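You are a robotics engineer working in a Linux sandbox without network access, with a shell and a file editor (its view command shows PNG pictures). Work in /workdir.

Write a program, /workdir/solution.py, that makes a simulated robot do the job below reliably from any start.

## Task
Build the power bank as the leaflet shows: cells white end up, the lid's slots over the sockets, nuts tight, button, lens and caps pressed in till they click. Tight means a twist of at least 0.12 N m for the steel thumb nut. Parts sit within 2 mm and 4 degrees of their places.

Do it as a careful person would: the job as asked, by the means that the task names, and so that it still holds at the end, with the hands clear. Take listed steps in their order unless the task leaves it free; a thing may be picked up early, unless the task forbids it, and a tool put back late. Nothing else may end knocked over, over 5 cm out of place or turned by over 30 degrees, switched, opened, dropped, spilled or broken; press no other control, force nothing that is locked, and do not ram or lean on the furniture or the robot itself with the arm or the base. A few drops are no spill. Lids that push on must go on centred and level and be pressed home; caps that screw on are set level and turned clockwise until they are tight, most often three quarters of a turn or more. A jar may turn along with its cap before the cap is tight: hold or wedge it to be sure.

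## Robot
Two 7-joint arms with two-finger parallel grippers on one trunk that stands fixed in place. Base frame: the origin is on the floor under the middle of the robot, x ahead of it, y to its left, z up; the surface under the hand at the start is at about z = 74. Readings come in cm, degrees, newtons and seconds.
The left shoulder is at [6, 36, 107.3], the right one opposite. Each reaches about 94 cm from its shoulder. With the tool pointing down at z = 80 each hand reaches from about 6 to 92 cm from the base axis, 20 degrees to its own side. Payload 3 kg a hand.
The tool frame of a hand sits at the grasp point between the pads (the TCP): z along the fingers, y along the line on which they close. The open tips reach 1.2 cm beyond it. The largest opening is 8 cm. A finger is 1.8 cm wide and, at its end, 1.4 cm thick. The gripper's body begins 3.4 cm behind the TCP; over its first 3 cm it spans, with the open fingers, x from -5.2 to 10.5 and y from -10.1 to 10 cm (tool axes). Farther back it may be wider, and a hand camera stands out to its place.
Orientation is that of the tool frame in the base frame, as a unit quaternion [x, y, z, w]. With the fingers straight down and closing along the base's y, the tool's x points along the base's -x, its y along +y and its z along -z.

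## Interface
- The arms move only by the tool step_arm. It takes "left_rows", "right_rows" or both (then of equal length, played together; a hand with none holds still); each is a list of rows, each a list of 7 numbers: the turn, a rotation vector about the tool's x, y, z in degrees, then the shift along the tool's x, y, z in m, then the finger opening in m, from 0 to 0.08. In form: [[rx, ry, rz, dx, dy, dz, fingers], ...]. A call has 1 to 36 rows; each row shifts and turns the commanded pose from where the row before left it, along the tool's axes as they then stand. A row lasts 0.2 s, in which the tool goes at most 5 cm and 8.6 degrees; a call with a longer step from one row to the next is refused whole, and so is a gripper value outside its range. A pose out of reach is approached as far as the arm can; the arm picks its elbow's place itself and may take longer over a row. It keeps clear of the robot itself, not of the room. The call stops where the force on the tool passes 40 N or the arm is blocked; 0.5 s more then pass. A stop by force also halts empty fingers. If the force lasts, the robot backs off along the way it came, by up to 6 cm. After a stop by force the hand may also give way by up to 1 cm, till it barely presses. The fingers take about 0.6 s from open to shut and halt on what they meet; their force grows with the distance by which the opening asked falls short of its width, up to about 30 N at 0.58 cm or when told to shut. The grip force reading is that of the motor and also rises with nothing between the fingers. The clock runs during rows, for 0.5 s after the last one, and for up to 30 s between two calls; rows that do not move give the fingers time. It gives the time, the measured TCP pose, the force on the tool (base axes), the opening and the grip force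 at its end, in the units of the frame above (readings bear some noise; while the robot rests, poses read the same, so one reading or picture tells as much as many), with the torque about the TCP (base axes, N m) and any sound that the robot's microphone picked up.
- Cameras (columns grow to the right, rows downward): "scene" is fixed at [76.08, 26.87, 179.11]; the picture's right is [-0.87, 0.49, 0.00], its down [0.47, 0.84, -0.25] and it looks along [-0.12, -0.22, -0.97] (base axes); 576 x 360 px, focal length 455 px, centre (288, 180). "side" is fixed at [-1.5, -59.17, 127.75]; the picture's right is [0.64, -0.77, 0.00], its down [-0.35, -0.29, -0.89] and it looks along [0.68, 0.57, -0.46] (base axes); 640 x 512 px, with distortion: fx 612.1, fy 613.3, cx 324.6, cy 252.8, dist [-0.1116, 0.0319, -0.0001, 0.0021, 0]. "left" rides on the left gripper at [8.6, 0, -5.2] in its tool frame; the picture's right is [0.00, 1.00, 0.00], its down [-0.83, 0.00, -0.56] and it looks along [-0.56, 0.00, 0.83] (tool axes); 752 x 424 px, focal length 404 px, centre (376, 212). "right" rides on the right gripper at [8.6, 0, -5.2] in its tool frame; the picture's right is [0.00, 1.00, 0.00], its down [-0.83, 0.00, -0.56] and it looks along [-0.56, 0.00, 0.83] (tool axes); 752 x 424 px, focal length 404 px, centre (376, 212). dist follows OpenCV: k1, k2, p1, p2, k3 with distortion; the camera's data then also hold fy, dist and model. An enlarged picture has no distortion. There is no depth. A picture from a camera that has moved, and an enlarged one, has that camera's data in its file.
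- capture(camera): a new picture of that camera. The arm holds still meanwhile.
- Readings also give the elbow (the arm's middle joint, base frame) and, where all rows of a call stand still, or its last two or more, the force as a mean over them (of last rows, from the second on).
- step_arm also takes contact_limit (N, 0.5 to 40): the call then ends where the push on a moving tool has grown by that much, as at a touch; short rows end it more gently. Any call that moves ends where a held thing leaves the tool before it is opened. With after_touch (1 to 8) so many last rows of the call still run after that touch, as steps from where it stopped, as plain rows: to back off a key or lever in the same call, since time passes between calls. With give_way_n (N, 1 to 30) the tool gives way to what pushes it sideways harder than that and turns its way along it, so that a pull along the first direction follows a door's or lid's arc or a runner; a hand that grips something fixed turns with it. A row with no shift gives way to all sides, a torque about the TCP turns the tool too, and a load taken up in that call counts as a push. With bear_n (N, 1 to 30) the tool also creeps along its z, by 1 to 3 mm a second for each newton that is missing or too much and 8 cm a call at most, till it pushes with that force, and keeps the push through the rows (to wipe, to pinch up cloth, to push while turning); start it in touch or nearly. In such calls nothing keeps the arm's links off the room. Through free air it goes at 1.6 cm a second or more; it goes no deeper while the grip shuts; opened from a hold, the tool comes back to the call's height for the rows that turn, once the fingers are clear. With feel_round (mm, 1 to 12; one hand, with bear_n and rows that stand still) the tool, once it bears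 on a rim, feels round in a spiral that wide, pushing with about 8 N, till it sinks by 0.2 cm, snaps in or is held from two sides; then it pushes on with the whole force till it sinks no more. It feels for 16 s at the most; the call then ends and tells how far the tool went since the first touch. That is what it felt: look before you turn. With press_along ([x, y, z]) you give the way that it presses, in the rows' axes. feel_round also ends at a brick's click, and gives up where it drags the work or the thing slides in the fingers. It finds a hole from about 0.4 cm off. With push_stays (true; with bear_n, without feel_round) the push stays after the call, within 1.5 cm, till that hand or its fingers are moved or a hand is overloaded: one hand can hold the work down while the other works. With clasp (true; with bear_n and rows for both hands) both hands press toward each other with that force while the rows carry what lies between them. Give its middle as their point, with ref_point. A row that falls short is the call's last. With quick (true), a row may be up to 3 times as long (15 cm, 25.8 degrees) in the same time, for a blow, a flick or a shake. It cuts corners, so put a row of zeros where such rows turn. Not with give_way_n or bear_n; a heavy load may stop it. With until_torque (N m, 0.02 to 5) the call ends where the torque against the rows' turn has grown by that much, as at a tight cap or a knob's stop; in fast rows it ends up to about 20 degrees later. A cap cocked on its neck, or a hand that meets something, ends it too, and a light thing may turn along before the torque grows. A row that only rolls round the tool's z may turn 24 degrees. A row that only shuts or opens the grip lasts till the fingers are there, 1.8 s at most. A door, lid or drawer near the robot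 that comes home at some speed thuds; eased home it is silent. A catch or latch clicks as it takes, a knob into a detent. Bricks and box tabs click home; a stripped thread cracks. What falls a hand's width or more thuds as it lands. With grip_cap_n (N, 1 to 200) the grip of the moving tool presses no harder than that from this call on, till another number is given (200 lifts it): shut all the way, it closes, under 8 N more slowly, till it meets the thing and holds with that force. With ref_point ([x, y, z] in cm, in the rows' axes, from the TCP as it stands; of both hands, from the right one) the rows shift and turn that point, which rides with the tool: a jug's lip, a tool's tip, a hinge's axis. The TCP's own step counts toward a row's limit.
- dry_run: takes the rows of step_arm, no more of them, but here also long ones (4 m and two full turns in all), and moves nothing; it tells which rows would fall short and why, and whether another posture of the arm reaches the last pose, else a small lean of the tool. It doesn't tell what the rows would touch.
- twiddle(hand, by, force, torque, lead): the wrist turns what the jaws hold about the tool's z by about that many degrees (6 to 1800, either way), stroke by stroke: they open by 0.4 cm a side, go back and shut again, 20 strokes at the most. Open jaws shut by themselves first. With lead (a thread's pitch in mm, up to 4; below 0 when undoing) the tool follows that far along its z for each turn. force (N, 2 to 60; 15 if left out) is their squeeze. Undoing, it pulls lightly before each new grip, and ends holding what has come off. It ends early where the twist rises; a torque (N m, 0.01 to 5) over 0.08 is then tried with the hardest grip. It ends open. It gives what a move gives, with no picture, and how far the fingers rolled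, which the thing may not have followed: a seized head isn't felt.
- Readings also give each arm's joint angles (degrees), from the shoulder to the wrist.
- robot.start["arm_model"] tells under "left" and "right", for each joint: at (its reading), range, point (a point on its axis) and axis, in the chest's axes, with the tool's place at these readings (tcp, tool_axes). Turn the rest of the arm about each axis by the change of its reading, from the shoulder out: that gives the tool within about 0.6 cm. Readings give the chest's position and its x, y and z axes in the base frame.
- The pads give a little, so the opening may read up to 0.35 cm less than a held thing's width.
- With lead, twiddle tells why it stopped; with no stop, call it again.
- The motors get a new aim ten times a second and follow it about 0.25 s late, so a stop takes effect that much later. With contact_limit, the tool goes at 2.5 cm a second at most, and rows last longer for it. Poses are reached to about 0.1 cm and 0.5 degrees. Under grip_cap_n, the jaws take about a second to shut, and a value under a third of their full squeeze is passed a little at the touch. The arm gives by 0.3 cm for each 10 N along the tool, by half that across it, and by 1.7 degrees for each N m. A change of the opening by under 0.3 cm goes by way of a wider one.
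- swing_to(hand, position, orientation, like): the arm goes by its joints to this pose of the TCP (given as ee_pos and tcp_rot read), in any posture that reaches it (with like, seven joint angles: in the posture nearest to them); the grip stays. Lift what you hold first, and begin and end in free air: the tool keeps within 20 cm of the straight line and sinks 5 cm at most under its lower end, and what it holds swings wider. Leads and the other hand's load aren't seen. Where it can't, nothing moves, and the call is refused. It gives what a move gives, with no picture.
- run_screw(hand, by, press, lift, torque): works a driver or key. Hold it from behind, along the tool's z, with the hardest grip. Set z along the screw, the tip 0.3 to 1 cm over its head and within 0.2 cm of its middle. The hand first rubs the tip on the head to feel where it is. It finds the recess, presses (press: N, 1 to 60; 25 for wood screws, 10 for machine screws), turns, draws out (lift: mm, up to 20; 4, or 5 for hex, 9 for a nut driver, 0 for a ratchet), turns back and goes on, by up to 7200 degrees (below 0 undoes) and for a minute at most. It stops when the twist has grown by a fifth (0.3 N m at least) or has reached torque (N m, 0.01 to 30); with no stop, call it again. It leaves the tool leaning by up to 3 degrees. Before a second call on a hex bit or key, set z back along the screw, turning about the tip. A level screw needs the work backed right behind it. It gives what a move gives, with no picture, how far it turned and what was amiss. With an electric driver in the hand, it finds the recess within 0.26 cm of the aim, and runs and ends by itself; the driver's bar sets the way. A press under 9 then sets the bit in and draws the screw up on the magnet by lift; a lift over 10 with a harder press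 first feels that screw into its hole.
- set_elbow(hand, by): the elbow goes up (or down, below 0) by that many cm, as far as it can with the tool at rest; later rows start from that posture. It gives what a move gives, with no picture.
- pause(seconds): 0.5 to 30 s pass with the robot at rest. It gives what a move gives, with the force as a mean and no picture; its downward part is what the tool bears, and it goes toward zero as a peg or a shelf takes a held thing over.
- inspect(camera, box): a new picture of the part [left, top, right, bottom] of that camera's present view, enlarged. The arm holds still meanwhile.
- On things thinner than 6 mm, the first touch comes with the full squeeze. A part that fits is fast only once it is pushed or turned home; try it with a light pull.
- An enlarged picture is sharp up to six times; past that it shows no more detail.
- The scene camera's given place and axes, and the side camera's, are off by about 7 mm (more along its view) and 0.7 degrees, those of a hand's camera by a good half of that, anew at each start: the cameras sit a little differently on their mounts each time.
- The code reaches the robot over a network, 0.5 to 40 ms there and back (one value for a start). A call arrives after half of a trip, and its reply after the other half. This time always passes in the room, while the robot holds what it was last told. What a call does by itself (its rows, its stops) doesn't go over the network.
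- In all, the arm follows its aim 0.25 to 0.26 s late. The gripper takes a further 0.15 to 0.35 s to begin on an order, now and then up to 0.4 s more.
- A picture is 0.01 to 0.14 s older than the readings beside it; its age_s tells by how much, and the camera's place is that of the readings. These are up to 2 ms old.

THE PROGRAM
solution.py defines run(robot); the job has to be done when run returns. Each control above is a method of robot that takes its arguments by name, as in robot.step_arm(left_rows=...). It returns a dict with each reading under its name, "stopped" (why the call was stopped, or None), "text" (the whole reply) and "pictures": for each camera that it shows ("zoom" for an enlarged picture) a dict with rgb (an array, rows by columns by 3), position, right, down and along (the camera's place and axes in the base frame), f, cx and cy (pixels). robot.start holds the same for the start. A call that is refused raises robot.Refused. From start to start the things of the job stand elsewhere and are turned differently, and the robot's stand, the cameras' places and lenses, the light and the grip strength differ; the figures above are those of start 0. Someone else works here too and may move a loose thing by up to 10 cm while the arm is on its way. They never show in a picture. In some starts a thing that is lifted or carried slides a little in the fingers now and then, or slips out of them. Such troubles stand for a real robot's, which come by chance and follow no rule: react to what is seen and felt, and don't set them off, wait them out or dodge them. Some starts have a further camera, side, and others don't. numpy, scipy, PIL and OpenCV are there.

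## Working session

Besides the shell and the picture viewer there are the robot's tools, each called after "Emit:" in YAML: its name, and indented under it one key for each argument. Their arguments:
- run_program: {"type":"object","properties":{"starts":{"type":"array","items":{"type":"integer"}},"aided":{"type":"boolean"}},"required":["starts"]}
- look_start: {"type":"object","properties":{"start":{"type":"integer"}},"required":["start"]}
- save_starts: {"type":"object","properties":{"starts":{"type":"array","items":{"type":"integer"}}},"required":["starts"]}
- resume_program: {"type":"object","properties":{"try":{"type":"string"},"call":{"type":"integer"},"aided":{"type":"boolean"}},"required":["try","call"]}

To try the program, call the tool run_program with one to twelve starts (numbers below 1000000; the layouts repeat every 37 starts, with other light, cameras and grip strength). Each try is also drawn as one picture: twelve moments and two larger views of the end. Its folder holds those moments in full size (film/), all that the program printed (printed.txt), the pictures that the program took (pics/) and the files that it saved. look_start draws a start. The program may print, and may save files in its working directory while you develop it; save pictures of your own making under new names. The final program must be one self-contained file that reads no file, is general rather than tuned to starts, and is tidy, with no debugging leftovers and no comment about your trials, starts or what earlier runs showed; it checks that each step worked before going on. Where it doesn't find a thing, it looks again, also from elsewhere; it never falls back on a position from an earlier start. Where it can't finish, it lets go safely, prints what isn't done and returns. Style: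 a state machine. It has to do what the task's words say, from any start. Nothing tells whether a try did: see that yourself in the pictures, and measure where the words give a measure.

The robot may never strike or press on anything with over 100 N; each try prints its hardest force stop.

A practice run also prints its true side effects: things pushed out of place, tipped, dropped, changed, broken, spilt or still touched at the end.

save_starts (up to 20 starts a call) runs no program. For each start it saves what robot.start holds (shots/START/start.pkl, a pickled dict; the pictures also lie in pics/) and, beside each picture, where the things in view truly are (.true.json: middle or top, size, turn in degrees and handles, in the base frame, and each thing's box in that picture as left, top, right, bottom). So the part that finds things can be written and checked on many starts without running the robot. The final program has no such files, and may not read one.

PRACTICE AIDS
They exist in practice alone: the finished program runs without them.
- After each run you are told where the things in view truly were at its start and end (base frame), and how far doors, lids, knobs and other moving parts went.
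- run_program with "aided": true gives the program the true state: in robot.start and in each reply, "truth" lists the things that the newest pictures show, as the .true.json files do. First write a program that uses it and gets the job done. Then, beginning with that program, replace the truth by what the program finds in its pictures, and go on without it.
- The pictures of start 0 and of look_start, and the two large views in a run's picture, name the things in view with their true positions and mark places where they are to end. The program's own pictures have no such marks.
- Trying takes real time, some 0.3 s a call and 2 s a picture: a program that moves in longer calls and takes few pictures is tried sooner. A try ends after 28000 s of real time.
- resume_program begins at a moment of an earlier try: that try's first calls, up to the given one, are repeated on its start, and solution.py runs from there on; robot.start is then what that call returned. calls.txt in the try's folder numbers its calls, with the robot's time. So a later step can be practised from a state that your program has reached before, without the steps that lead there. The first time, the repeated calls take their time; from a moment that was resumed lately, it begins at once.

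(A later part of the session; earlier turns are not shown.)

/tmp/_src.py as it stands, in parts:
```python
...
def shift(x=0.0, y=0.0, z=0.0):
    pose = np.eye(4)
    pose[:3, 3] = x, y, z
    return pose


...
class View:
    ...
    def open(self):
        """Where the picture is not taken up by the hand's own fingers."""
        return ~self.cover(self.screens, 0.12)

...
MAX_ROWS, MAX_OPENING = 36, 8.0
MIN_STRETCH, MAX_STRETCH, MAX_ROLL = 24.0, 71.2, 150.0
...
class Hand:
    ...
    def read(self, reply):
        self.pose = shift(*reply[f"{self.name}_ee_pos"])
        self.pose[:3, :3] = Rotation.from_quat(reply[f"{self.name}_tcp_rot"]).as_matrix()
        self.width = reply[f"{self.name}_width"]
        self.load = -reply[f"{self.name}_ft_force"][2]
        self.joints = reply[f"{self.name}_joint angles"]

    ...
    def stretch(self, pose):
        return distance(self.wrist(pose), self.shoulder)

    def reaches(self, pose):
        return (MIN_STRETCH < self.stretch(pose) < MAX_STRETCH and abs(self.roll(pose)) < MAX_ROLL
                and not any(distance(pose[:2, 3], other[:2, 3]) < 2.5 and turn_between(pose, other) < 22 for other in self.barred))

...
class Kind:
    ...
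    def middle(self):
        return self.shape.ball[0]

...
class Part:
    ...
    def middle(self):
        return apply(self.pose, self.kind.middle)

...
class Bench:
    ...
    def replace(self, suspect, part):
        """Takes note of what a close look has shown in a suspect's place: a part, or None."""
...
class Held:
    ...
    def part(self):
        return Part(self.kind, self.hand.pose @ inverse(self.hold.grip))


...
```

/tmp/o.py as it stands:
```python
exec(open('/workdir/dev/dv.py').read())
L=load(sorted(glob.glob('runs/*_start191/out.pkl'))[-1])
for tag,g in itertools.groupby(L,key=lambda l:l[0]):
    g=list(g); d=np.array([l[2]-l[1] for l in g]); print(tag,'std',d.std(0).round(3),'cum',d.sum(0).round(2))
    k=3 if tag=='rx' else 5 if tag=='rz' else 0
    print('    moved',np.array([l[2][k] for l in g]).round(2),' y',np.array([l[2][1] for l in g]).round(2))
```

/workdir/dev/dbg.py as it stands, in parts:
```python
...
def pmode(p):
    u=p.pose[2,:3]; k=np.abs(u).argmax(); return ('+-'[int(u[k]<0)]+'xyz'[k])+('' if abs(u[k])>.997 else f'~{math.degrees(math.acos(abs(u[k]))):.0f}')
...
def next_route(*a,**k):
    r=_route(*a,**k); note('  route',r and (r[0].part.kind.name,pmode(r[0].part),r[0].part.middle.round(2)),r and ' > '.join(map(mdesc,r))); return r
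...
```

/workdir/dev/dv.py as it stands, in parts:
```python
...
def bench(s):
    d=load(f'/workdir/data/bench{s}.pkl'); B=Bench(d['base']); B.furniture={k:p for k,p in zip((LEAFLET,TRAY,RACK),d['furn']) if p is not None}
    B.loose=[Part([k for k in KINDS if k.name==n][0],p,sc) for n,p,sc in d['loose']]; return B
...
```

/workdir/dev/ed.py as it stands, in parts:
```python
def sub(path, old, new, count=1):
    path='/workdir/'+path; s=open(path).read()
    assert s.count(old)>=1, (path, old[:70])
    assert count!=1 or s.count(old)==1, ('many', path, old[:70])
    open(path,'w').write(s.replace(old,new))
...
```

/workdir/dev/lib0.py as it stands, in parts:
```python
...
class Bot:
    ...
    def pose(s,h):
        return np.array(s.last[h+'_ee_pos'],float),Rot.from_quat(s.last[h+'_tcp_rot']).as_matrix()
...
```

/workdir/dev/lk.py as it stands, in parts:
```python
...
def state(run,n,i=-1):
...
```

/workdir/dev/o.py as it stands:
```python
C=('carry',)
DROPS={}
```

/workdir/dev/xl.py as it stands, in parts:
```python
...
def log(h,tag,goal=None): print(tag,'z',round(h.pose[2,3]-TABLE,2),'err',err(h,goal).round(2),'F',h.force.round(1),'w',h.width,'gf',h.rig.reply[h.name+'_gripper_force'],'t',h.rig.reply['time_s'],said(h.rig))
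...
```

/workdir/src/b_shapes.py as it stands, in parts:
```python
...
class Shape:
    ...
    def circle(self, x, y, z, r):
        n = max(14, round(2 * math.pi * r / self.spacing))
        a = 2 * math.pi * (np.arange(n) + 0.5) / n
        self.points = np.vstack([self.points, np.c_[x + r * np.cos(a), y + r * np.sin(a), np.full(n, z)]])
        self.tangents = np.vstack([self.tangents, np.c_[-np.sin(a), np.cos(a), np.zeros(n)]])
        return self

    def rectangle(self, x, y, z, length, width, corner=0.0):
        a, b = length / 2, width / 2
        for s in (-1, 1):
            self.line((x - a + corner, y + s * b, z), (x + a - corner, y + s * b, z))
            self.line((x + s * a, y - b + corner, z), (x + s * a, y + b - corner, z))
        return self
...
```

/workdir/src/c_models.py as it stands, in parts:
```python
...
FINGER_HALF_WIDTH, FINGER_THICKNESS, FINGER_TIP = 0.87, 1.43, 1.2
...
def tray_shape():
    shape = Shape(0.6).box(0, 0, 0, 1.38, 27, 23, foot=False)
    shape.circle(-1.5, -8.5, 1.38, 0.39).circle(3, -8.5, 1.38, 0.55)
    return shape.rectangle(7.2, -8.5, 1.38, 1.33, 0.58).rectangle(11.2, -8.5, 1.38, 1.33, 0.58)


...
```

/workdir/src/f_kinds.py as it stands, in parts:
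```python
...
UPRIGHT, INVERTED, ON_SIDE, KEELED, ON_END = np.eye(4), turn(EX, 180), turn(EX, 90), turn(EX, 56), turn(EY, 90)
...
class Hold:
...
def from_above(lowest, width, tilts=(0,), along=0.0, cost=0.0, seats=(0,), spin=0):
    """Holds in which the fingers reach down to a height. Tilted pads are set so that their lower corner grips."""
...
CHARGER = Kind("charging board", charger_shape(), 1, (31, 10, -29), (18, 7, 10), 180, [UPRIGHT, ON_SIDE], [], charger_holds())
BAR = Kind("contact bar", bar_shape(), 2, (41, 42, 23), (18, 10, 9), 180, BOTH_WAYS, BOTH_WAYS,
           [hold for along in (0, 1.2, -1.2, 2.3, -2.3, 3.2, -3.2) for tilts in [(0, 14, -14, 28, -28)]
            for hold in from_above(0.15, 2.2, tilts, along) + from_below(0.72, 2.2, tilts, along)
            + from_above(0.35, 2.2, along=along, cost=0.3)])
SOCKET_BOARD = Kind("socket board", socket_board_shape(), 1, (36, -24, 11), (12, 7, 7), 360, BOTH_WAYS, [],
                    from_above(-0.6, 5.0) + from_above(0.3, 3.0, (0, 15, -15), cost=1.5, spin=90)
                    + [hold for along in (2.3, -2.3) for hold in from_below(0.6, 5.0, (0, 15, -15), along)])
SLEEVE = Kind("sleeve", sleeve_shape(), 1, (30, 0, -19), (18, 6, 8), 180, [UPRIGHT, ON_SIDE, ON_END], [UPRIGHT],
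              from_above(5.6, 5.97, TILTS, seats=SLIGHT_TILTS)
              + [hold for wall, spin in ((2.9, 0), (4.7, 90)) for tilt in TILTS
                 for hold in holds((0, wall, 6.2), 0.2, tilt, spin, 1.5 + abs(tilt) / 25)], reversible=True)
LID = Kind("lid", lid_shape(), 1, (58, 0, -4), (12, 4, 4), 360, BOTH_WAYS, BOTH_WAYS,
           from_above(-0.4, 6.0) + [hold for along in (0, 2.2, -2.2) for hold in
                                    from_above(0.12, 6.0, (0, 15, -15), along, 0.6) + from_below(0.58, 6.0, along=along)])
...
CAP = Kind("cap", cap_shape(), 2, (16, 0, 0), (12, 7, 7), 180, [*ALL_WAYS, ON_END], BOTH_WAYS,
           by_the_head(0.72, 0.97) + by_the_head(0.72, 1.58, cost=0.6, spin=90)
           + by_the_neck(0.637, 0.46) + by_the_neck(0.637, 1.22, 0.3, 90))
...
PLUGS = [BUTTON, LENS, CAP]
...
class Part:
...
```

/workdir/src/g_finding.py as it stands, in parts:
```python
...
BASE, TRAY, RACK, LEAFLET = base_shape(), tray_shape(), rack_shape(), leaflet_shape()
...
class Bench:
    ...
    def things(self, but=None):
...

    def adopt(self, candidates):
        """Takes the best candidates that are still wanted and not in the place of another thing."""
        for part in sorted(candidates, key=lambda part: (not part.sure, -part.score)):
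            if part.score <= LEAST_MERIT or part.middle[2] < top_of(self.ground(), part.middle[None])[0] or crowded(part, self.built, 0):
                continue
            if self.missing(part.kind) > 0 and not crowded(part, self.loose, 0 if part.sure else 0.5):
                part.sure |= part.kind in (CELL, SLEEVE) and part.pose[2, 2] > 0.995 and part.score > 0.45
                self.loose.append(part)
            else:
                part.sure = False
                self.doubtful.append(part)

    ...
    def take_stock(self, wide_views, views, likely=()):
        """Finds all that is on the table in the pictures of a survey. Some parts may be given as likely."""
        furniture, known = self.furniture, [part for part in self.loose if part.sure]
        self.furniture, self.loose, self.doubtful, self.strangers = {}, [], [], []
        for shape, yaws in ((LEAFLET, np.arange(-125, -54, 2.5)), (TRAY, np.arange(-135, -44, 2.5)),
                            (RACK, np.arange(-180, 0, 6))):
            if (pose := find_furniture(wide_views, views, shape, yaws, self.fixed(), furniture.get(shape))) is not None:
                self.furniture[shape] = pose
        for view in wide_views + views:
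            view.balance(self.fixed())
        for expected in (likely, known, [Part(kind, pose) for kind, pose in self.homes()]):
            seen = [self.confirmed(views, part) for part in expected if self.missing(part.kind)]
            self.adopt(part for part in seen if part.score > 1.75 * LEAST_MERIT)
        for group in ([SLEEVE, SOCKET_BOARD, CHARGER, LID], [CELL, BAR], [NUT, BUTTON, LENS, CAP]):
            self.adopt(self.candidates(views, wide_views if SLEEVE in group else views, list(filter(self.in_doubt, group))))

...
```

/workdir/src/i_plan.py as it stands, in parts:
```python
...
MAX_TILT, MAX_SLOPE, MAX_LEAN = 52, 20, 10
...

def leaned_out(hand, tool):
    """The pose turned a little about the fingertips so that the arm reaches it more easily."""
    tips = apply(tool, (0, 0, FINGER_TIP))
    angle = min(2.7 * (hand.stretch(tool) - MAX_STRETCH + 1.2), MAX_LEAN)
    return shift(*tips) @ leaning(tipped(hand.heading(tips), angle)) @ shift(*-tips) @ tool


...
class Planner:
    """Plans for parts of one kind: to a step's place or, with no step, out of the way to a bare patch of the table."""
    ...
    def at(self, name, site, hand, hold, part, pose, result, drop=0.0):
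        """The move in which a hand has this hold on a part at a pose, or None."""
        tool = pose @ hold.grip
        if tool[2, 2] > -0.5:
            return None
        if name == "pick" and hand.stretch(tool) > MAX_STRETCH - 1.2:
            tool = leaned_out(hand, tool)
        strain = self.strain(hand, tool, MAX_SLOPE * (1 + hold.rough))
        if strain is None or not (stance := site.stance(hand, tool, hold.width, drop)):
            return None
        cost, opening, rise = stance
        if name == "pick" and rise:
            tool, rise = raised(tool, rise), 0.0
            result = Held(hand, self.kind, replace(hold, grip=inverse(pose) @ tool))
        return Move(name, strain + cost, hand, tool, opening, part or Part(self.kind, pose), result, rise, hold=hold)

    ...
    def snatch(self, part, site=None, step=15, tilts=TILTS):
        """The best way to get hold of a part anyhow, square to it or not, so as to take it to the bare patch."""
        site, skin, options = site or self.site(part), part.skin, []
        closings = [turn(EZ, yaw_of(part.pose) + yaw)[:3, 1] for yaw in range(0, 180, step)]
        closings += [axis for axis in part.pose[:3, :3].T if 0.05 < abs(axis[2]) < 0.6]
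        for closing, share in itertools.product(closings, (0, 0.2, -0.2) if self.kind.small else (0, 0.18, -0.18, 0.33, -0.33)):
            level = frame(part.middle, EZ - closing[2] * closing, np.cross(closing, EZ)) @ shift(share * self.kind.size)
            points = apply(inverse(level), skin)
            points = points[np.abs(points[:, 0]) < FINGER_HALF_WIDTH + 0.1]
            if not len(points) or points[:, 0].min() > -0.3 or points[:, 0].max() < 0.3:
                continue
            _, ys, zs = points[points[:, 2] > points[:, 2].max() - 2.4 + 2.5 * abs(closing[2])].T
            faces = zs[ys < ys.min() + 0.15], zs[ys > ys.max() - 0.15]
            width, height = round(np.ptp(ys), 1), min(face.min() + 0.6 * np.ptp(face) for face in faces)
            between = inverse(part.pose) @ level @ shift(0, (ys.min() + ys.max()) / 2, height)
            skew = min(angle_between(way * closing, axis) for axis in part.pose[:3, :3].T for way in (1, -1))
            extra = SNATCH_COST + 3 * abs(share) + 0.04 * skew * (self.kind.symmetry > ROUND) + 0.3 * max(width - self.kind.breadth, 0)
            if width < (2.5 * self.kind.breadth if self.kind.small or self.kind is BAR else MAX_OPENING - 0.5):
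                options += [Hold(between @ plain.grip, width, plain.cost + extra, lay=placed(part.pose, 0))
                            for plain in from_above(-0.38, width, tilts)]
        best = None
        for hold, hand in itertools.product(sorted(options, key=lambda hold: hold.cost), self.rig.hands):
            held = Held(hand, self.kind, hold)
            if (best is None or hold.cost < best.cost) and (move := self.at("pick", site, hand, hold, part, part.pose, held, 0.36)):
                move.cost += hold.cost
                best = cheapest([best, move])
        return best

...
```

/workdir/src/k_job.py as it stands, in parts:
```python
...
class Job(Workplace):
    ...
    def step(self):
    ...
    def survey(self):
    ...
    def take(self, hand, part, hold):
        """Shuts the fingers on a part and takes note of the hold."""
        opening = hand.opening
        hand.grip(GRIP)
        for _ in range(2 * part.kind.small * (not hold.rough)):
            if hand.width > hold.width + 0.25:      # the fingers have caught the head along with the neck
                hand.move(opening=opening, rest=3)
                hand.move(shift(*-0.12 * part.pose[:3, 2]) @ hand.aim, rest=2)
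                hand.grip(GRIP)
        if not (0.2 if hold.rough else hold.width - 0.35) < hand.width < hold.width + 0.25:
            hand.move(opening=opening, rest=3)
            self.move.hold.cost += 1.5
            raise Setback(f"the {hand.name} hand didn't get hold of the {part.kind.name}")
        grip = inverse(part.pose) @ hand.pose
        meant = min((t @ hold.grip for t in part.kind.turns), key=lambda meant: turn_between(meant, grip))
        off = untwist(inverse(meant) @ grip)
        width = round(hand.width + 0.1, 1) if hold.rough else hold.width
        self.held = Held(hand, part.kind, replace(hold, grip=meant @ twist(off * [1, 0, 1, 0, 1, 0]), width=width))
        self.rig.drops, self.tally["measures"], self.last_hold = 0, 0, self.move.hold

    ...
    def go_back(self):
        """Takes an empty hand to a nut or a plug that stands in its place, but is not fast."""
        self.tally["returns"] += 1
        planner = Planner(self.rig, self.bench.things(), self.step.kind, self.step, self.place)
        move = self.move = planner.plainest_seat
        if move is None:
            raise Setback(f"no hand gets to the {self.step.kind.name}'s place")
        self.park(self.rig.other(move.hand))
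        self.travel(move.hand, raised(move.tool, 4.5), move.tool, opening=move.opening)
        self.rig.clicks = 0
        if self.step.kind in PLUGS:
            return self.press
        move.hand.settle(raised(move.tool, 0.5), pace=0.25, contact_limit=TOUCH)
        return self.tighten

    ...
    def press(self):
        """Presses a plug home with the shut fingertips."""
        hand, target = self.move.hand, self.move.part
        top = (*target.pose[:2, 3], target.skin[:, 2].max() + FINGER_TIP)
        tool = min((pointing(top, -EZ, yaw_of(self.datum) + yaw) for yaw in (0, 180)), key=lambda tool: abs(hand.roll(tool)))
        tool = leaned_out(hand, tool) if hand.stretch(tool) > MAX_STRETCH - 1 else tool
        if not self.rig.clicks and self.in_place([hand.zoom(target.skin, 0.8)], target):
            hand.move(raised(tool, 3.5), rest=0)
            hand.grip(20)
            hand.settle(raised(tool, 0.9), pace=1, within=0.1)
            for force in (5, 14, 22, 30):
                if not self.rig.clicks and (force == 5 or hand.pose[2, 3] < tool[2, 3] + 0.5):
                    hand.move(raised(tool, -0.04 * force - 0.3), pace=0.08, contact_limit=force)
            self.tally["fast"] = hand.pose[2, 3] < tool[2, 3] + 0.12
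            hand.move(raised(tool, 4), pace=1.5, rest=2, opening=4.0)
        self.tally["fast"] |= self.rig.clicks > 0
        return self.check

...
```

```bash
cd /workdir; cat > /tmp/snat.py <<'E'
import glob,re
for f in sorted(glob.glob('/workdir/runs/0[345]*/log.txt')):
    L=open(f).read().split('\n')
    for i,l in enumerate(L):
        m=re.match(r"  route \('([a-z ]+)', '(\S+)', (.*?)\)\) (pick\S+?c(\d+\.\d)|drag\S+)",l)
        if m and (m[5] is None or float(m[5])>13):
            out='?'
            for k in L[i+1:i+40]:
                if k.startswith('!!'): out=k[11:60]; break
                if k.startswith('  route'): out='ok'; break
            w=[re.search(r' w(\S+)',k)[1] for k in L[i+1:i+25] if 'grip_cap' in k][:1]
            if 'otherwise' not in out: print(f.split('/')[-2],m[1][:7],m[2],re.sub(r'array|[\[\]\(]','',m[3]).replace(' ',''),m[4],w,out)
E
python /tmp/snat.py
```

```text
039_start247 button -z 79.91,-0.73,74.66 dragLt24y180o0.00^0.00c17.7 [] ok
039_start247 cap +z 81.65,-23.1,74.66 dragRt12y-0o0.00^0.00c16.7 [] ok
039_start247 cap -z 81.6,-25.34,74.68 dragRt12y-0o0.00^0.00c16.6 [] ?
039_start252 contact +z 89.48,-18.88,74.45 dragRt24y180o0.00^0.00c17.0 [] ok
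040_start250 contact +z 79.91,-7.48,74.43 pickRt8y131o4.20^0.00c16.5 ['2.16'] ok
040_start253 contact +z 79.59,-2.44,74.42 pickRt9y137o6.30^0.00c19.8 ['2.3'] ok
040_start253 contact +z~24 59.38,-48.51,75.64 pickRt0y29o3.80^0.00c15.4 ['2.17'] ok
043_start260 cap +z 78.23,-5.02,74.67 pickLt20y-153o2.70^0.00c22.6 ['0.95'] ok
043_start265 contact +z~7 71.36,-4.02,74.62 dragRt0y97o0.00^0.00c32.6 [] ok
043_start265 contact +z~8 74.12,-3.77,74.58 dragRt12y115o0.00^0.00c33.8 [] ok
043_start266 nut +z 78.47,-4.63,74.59 pickLt14y-75o2.24^0.00c23.8 ['1.7'] ok
043_start276 contact -z 87.55,-24.02,74.45 dragRt12y8o0.00^0.00c35.3 [] the contact bar lies the other way round
043_start276 contact +z 87.54,-23.99,74.45 dragRt12y8o0.00^0.00c35.3 [] ok
044_start297 cap +z 78.22,-4.98,74.68 pickLt20y-153o2.70^0.00c22.6 ['0.92'] ok
044_start297 nut +z 69.04,-1.2,84.19 pickLt0y-75o3.20^0.00c14.0 ['1.7'] ok
044_start298 contact +z 71.4,-49.84,74.45 dragRt0y49o0.00^0.00c32.1 [] ok
044_start298 contact +z 94.23,-37.85,74.46 dragRt42y179o0.00^0.00c37.6 [] ok
044_start302 contact +z~8 71.37,-4.02,74.63 dragRt0y97o0.00^0.00c32.6 [] ok
044_start302 contact +z 74.25,-3.72,74.6 dragRt0y143o0.00^0.00c33.3 [] ok
044_start302 lens +y~34 57.15,3.73,74.74 pickRt0y26o3.20^0.00c14.3 ['1.6'] ok
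044_start303 nut +z 78.48,-4.59,74.65 pickLt14y-75o2.24^0.00c23.9 ['1.7'] ok
044_start303 contact +z 89.57,-28.02,74.46 pickRt29y47o5.10^0.00c18.8 ['2.17'] ok
049_start296 cell +y 57.64,4.5,74.88 pickLt0y-42o5.80^0.00c15.0 ['1.71'] ok
049_start296 contact +z 81.68,-18.23,74.44 pickRt7y-17o6.80^0.00c18.2 ['0.0'] the right hand didn't get hold of the contact bar
049_start296 contact +z 80.47,-15.74,74.44 dragRt12y15o0.00^0.00c32.6 [] ok
049_start305 cap +y 60.21,-6.24,74.47 pickRt7y6o2.80^0.00c14.9 ['1.32'] ok
049_start308 contact +z 81.42,-31.92,74.44 pickRt7y-18o6.80^0.00c17.6 ['2.2'] ok
049_start308 cap +y 50.58,-43.42,74.46 pickRt0y-0o2.70^0.00c16.8 ['1.71'] ok
049_start309 cap +y 74.14,-14.9,74.47 pickRt7y93o2.50^0.00c16.0 ['1.53'] ok
050_start313 contact -z 87.55,-24.02,74.43 dragRt12y8o0.00^0.00c35.3 [] ok
050_start313 contact +z~40 58.17,-44.49,75. pickRt0y-18o6.20^0.00c16.8 ['0.26'] ok
050_start313 contact +y 52.75,9.66,75.06 pickRt0y87o2.30^0.00c14.0 ['0.82'] ok
050_start313 contact +y 52.8,11.22,75.03 pickRt0y87o2.30^0.00c14.0 ['0.78'] ok
050_start313 contact +y 52.96,10.99,75.14 pickRt0y86o2.30^0.00c14.0 ['0.83'] ok
050_start313 contact +y 52.99,11.01,75.06 pickRt0y86o2.30^0.00c14.0 ['0.82'] ok
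050_start313 contact +y 52.95,11.02,75.08 pickRt0y86o2.30^0.00c14.0 ['0.83'] ok
050_start313 contact +y 52.94,11.1,75.09 pickRt0y86o2.30^0.00c14.1 ['0.79'] ok
050_start313 contact +y 52.85,11.08,75.08 pickRt0y86o2.30^0.00c14.0 ['0.81'] ok
050_start313 contact +y 52.86,11.01,75.04 pickRt0y86o2.30^0.00c14.0 ['0.8'] ok
050_start313 contact -z 89.17,-35.83,74.43 pickRt40y156o6.80^0.00c20.6 ['0.01'] the right hand didn't get hold of the contact bar
050_start313 contact -z 92.58,-38.03,74.44 pickRt28y177o6.80^0.00c20.3 ['0.0'] the right hand didn't get hold of the contact bar
050_start313 contact -z 95.39,-38.43,74.4 pickRt31y-176o4.70^0.00c21.3 ['0.02'] the right hand didn't get hold of the contact bar
050_start313 contact -z 97.28,-37.98,74.43 dragRt42y179o0.00^0.00c38.2 [] ok
050_start313 contact -z 93.46,-40.2,74.43 pickRt30y165o4.00^0.00c19.2 ['2.17'] ok
050_start314 contact +z 79.13,3.99,74.44 pickLt7y143o4.20^0.00c17.0 ['2.16'] ok
050_start316 contact +z 68.59,-19.42,74.44 pickRt0y-22o4.60^0.00c16.9 ['2.4'] ok
050_start317 cap +z 71.11,-19.42,74.68 pickRt7y98o3.00^0.00c16.5 ['0.91'] ok
```

```bash
cd /workdir; cat dev/ed.py; cat > /tmp/e1.py <<'E'
exec(open('/workdir/dev/ed.py').read())
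K,F,P,J='src/f_kinds.py','src/g_finding.py','src/i_plan.py','src/k_job.py'
sub(K,"""            + from_above(0.35, 2.2, along=along, cost=0.3)])""",
"""            + from_above(0.35, 2.2, along=along, cost=0.3)]
           + [Hold(shift(0, 0, 0.43) @ ON_SIDE @ hold.grip, hold.width, hold.cost)      # as it stands on a long edge
              for along in (0, 2.3, -2.3) for hold in from_above(0.0, 0.86, (0, 28, -28), along, 3.0)])""")
sub(P,"""            if width < (2.5 * self.kind.breadth if self.kind.small or self.kind is BAR else MAX_OPENING - 0.5):
""","""            widest = 2.5 * self.kind.breadth if self.kind.small else 4.4 - 4 * abs(share) if self.kind is BAR else MAX_OPENING - 0.5
            if width < widest:
""")
sub(P,"""        cost, opening, rise = stance
        if name""","""        cost, opening, rise = stance
        cost += 3 * hold.width * abs(tool[2, 1]) * (name == "pick" and abs(pose[2, 2]) > 0.999)     # the pads would meet it askew
        if name""")
sub(J,"""< hand.width < hold.width + 0.25:
            hand.move(opening=opening, rest=3)
            self.move""","""< hand.width < 1.05 * hold.width + 0.2:
            hand.move(opening=opening, rest=3)
            self.move""")
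sub(F,"""        for group in ([SLEEVE, SOCKET_BOARD, CHARGER, LID]""","""        self.doubtful += [replace(part, sure=False) for part in known] + [Part(*home, 0.25) for home in self.plug_homes()]
        for group in ([SLEEVE, SOCKET_BOARD, CHARGER, LID]""")
sub(F,"""    def adopt(self, candidates):""","""    def plug_homes(self):
        \"\"\"The same for the plugs, which are too small to be told from their holes in a survey.\"\"\"
        tray = self.furniture.get(TRAY)
        return [] if tray is None else [(kind, tray @ shift(x, -8.5, 0.79)) for kind, x in zip([*PLUGS, CAP], TRAY_HOLES)]

    def adopt(self, candidates):""")
sub('src/c_models.py',"""    shape.circle(-1.5, -8.5, 1.38, 0.39).circle(3, -8.5, 1.38, 0.55)
    return shape.rectangle(7.2, -8.5, 1.38, 1.33, 0.58).rectangle(11.2, -8.5, 1.38, 1.33, 0.58)""",
"""    shape.circle(TRAY_HOLES[0], -8.5, 1.38, 0.39).circle(TRAY_HOLES[1], -8.5, 1.38, 0.55)
    return shape.rectangle(TRAY_HOLES[2], -8.5, 1.38, 1.33, 0.58).rectangle(TRAY_HOLES[3], -8.5, 1.38, 1.33, 0.58)""")
sub(J,"""        self.tally["returns"] += 1
        planner = Planner(self.rig, self.bench.things(), self.step.kind, self.step, self.place)
        move = self.move = planner.plainest_seat
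""","""        self.tally["returns"] += 1
        planner = Planner(self.rig, self.bench.things(), self.step.kind, self.step, self.place)
        move = self.move = planner.plainest_seat
""")
sub(J,"""        tool = leaned_out(hand, tool) if hand.stretch(tool) > MAX_STRETCH - 1 else tool
""","""        tool = leaned_out(hand, tool) if hand.stretch(tool) > MAX_STRETCH - 1 else tool
        if not (self.rig.clicks or hand.reaches(tool) or self.tally["returns"]):
            return self.go_back
""")
E
python /tmp/e1.py; sed -n 1,28p src/c_models.py; grep -n "def ball" -A8 src/b_shapes.py
```

```text
def sub(path, old, new, count=1):
    path='/workdir/'+path; s=open(path).read()
    assert s.count(old)>=1, (path, old[:70])
    assert count!=1 or s.count(old)==1, ('many', path, old[:70])
    open(path,'w').write(s.replace(old,new))
def between(path, a, b, new):
    path='/workdir/'+path; s=open(path).read(); i=s.index(a); j=s.index(b,i) if b else len(s)
    open(path,'w').write(s[:i]+new+s[j:])
# ----------------------------------------------------------------------------------------------
# The kit's dimensions. A part's frame has x along its length and z up, as it sits in the power bank.
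# The base's frame stands on the table, with x to the robot's right and y away from it.
# ----------------------------------------------------------------------------------------------

TABLE = 74.0
STUD_X, STUD_TOP, THREAD_PITCH = 3.8, 10.27, 0.8      # the pitch in mm
ROW_Y, CELL_PITCH, POCKET_TOP = 1.65, 2.1, 2.6
RACK_HOLES = [(x, y) for x in (-6.6, -2.2, 2.2, 6.6) for y in (-2.4, 2.4)]
FINGER_HALF_WIDTH, FINGER_THICKNESS, FINGER_TIP = 0.87, 1.43, 1.2


def base_shape():
    shape = Shape(0.27).box(0, 0, 0, 0.51, 12.38, 8.78, foot=False).block(0, 0, 0.5, 0.9, 9.6, 6.0)
    for s in (-1, 1):
        shape.box(s * 7.28, 0, 0, 0.23, 2.18, 2.355, foot=False).barrel(s * 7.405, 0, 0.23, 0.52, 0.458, rims=(0, 1))
        shape.box(s * 5.324, 0, 0.51, 0.985, 0.922, 3.965, foot=False)
        shape.box(0, s * 3.53, 0.51, 0.985, 5.97, 0.922, foot=False)
        shape.barrel(s * STUD_X, 0, 1.0, 10.04, 0.248, rims=(0, 0))
        shape.barrel(s * STUD_X, 0, 10.04, STUD_TOP, 0.248, 0.103, rims=(0, 1))
        shape.rectangle(0, s * 1.646, 2.592, 8.452, 2.177).rectangle(0, s * 1.646, 1.076, 8.197, 0.716)
        for k in (-1, 1):
            shape.block(0, s * 1.646 + k * 1.04, 0.9, 2.592, 8.452, 0.1)
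        for k in range(-2, 3):
            shape.block(k * 2.088, s * 1.646, 0.9, 2.592, 0.1, 2.177)
    return shape


94:    def ball(self):
95-        """The centre and the radius of a ball round the finished shape."""
96-        centre = (self.skin.min(0) + self.skin.max(0)) / 2
97-        return centre, float(np.linalg.norm(self.skin - centre, axis=1).max()) + 0.1
98-
99-    def edges(self, eye):
100-        """Points and tangents of all edges and outlines, for an eye at this place in the shape's frame."""
101-        points, tangents = [self.points], [self.tangents]
102-        for x, y, z0, z1, r0, r1 in self.barrels:
```

```bash
cd /workdir; cat > /tmp/e1.py <<'E'
exec(open('/workdir/dev/ed.py').read())
K,F,P,J='src/f_kinds.py','src/g_finding.py','src/i_plan.py','src/k_job.py'
sub('src/c_models.py',"FINGER_HALF_WIDTH, FINGER_THICKNESS","TRAY_HOLES = [-1.5, 3.0, 7.2, 11.2]                   # for the button, the lens and the two caps\nFINGER_HALF_WIDTH, FINGER_THICKNESS")
sub(P,"def leaned_out(hand, tool):","def leaned_out(hand, tool, most=MAX_LEAN):")
sub(P,"MAX_STRETCH + 1.2), MAX_LEAN)","MAX_STRETCH + 1.2), most)")
sub(J,"tool = leaned_out(hand, tool) if hand","tool = leaned_out(hand, tool, 14) if hand")
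E
python /tmp/e1.py; export OMP_NUM_THREADS=1; cat dev/mk; dev/mk dev/dbg.py dev/o.py; cat /tmp/t2.py; cat dev/tp; python dev/tstock.py 050_start317:836 050_start317
```

```text
#!/bin/bash
cd /workdir; cat src/*.py dev/xl.py "$@" > solution.py; python3 -m py_compile solution.py && wc -l solution.py
2831 solution.py
exec(open('/workdir/dev/lk.py').read().split("if __name__")[0])
exec(open('/workdir/dev/dbg.py').read().split("def pmode")[1].join(["def pmode",""]).split("_route=")[0])
def show(r): print(r and ' > '.join(map(mdesc,r)), r and [(m.hold.width if m.hold else None) for m in r])
for run,n in (('049_start305',786),('049_start308',919),('049_start308',981),('049_start309',742),('049_start309',800)):
    J=state(run,n); t=time.time(); show(next_route(J.rig,J.bench,J.steps,J.datum,J.held)); print(J.step.kind.name,round(time.time()-t,1))
#!/bin/bash
export OMP_NUM_THREADS=1; cd /workdir
L=$(ls data/bench*.pkl | sed -E 's/.*bench([0-9]+).pkl/\1/')
(python3 dev/tplan.py $(echo "$L" | awk 'NR%2') > /tmp/tp1.txt 2>&1 &  python3 dev/tplan.py $(echo "$L" | awk 'NR%2==0') > /tmp/tp2.txt 2>&1; wait); sort /tmp/tp1.txt /tmp/tp2.txt | cut -c1-${W:-420}
050_start317:836 4s missing ['button'] 
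  unsure lens+y@41.6,57.9,0.8:0.41 
  doubtful cap+z@93.1,-48.4,0.7:0.97 cap+y@65.7,-11.5,0.5:0.90 lens+z~5@69.0,-37.5,1.6:0.76 lens+y@40.3,63.0,0.8:0.41 lens+y@41.6,55.7,0.8:0.38 butt+z@69.1,-32.9,1.4:0.25
050_start317 36s missing [] 
  unsure char+z@86.1,-27.0,3.4:0.90 cont+z@57.3,-31.0,0.4:0.92 cont+z@53.2,-13.9,0.4:0.81 cap+z@93.0,-48.4,0.7:0.97 cap+z@71.0,-19.4,0.7:0.87 nut+z@81.2,-53.6,0.6:0.77 nut+z@84.4,-32.4,2.0:0.76 butt-z@61.6,-43.1,0.7:0.66 lens-z@68.9,-37.4,2.1:0.49 
  doubtful cont+z@57.3,-31.0,0.4:0.92 cont+z@57.3,-31.0,0.4:0.91 cont+z@53.2,-13.9,0.4:0.81 cont+z@53.2,-13.9,0.4:0.81 slee+z@64.7,-13.9,3.9:0.59 slee+z@64.7,-13.9,3.9:0.59 slee+z@64.7,-13.9,3.9:0.58 char+z@85.7,-27.0,3.4:0.58 slee+z@64.7,-13.9,3.9:0.56 cap+z@41.4,55.0,0.7:0.44 char+z@59.8,-22.5,3.0:0.08 char+z@63.9,-22.9,3.0:0.03 char+z@65.7,-12.4,3.0:0.03
```

```bash
cd /workdir; export OMP_NUM_THREADS=1; cat > /tmp/t2.py <<'E'
exec(open('/workdir/dev/lk.py').read().split("if __name__")[0])
exec(open('/workdir/dev/dbg.py').read().split("def pmode")[1].join(["def pmode",""]).split("_route=")[0])
def show(r): print(r and ' > '.join(map(mdesc,r)), r and [(m.hold.width if m.hold else None) for m in r])
for a in sys.argv[1:]:
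    run,n=a.split(':'); J=state(run,int(n)); t=time.time(); r=next_route(J.rig,J.bench,J.steps,J.datum,J.held); print(a,J.step.kind.name,round(time.time()-t,1),r and (r[0].part.kind.name,pmode(r[0].part),r[0].part.middle.round(1)),end=' '); show(r)
E
python /tmp/t2.py 050_start313:491 050_start313:519 050_start313:746 050_start313:802 050_start313:858 050_start316:499 050_start316:640 050_start316:689; grep -n "contact" runs/050_start313/log.txt | grep -n "route\|SETB" | head -12 | cut -c1-200
```

```text
050_start313:491 contact bar 0.8 ('contact bar', '-y', array([52.9, 11. , 75.1])) pickLt28y-93o2.26^0.00c5.8 > hand_overRt45y28o3.40^0.00c6.6 > carryRt0y90o3.10^0.32c1.6 [0.86, 2.2, 2.2]
050_start313:519 contact bar 2.4 ('contact bar', '+y', array([53. , 11. , 75.1])) pickLt28y-94o2.26^0.00c5.8 > hand_overRt45y28o3.40^0.00c7.8 > carryRt0y90o3.10^0.32c1.6 [0.86, 2.2, 2.2]
050_start313:746 contact bar 0.5 ('contact bar', '-z', array([ 89.2, -35.8,  74.4])) pickRt20y-54o3.84^0.00c23.5 > put_downRt20y96o4.80^0.04c6.4 [np.float64(3.4), np.float64(3.4)]
050_start313:802 contact bar 8.5 ('contact bar', '-z', array([ 92.6, -38. ,  74.4])) dragRt30y179o0.00^0.00c34.9 [None]
050_start313:858 contact bar 4.0 ('contact bar', '-z', array([ 95.4, -38.4,  74.4])) dragRt30y178o0.00^0.00c37.6 [None]
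050_start316:499 sleeve 0.2 ('sleeve', '+z', array([82.7,  7. , 77.9])) pickLt1y-118o1.60^0.00c3.0 > put_downLt0y-90o1.60^0.00c3.0 > pickRt0y90o7.37^0.00c0.1 > carryRt0y90o6.87^0.00c0.8 [0.2, 0.2, 5.97, 5.97]
050_start316:640 sleeve 0.2 ('sleeve', '+z', array([82.6,  7.1, 77.9])) pickLt1y-118o1.60^0.00c2.9 > put_downLt0y-90o1.60^0.00c3.0 > pickRt0y90o7.37^0.00c0.1 > carryRt0y90o6.87^0.00c0.8 [0.2, 0.2, 5.97, 5.97]
050_start316:689 sleeve 0.2 ('sleeve', '+z', array([82.4,  7.2, 77.9])) pickLt0y-118o1.60^0.00c2.8 > put_downLt0y-90o1.60^0.00c3.0 > pickRt0y90o7.37^0.00c0.1 > carryRt0y90o6.87^0.00c0.8 [0.2, 0.2, 5.97, 5.97]
5:94:  route ('contact bar', '-z', array([ 87.55, -24.02,  74.43])) dragRt12y8o0.00^0.00c35.3
89:448:  route ('contact bar', '+z~40', array([ 58.17, -44.49,  75.  ])) pickRt0y-18o6.20^0.00c16.8 > put_downRt0y87o6.20^0.00c5.0
96:462:  route ('contact bar', '+z~40', array([53.  , 11.  , 75.04])) put_downRt0y87o1.80^0.00c5.0
106:478:  route ('contact bar', '+y', array([52.75,  9.66, 75.06])) pickRt0y87o2.30^0.00c14.0 > put_downRt0y102o2.30^0.00c5.0
113:490:  route ('contact bar', '+y', array([53. , 11. , 75.1])) put_downRt0y87o2.30^0.00c5.0
123:506:  route ('contact bar', '+y', array([52.8 , 11.22, 75.03])) pickRt0y87o2.30^0.00c14.0 > put_downRt0y102o2.30^0.00c5.0
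130:519:  route ('contact bar', '+y', array([53.  , 11.  , 75.12])) put_downRt0y87o2.30^0.00c5.0
140:535:  route ('contact bar', '-y', array([52.91, 11.03, 75.08])) pickRt0y86o2.30^0.00c14.0 > put_downRt0y101o2.30^0.00c5.0
143:539:!! SETBACK the contact bar lies otherwise than it was thought to
145:541:  route ('contact bar', '+y', array([52.96, 10.99, 75.14])) pickRt0y86o2.30^0.00c14.0 > put_downRt0y101o2.30^0.00c5.0
153:555:  route ('contact bar', '+y', array([53.  , 11.  , 75.13])) put_downRt0y86o2.30^0.00c5.0
163:571:  route ('contact bar', '+y', array([52.99, 11.01, 75.06])) pickRt0y86o2.30^0.00c14.0 > put_downRt0y101o2.30^0.00c5.0
```

```bash
cd /workdir; printf "C=('carry',)\nDROPS={}\nCUT=55\n" > dev/o.py; dev/mk dev/dbg.py dev/o.py; grep -h "route ('sleeve'" runs/0[34]*/log.txt | grep -c "o1.60"; cat dev/xl.py | head -30
```

```text
2832 solution.py
0
# ---- development helpers (not part of the solution) ----
import pickle,time
np.set_printoptions(precision=3,suppress=True,linewidth=170)
def keep(name,obj):
    def slim(o):
        if isinstance(o,View):
            return dict(view=1,png=cv2.imencode('.png',o.rgb)[1].tobytes(),f=o.f,cx=o.centre[0]+.5,cy=o.centre[1]+.5,tool=o.tool,mount=inverse(o.tool)@o.pose,width=getattr(o,'width',None))
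        if isinstance(o,dict): return {k:slim(v) for k,v in o.items()}
        if isinstance(o,(list,tuple)): return [slim(v) for v in o]
        return o
    pickle.dump(slim(obj),open(name+'.pkl','wb'))
_pic=Hand.picture
def _picture(self,box=None):
    v=_pic(self,box); v.width=self.width; return v
Hand.picture=_picture
def said(rig):
    skip=('left_','right_','chest','time_s','truth','left joints','right joints')
    return ' | '.join(l for l in rig.reply['text'].split('\n') if l and not l.startswith(skip))
def rig0(robot):
    if 'left' not in robot.start.get('pictures',{}):
        fake=dict(f=403.7,cx=376,cy=212,rgb=np.zeros((424,752,3)))
        robot.start['pictures']=dict(left=fake,right=fake)
    rig=Rig(robot); N=rig.left.mount
    rig.right.mount=N@twist([-0.319,-0.071,0.2,0.181,0.167,-0.225]); rig.left.mount=N@twist([-0.211,-0.194,-0.187,-0.015,-0.189,0.022])
    return rig
BASE0=flat(69.003,5.005,74.0,-90.02)
def lift(p,dz): return shift(0,0,dz)@p
def at_z(p,z): return placed(p,np.r_[p[:2,3],z])
def travel(h,goal,z=96,**k):
    z=max(z,goal[2,3]); return h.move(at_z(h.aim,max(z,h.aim[2,3])),at_z(goal,z),goal,**k)
```

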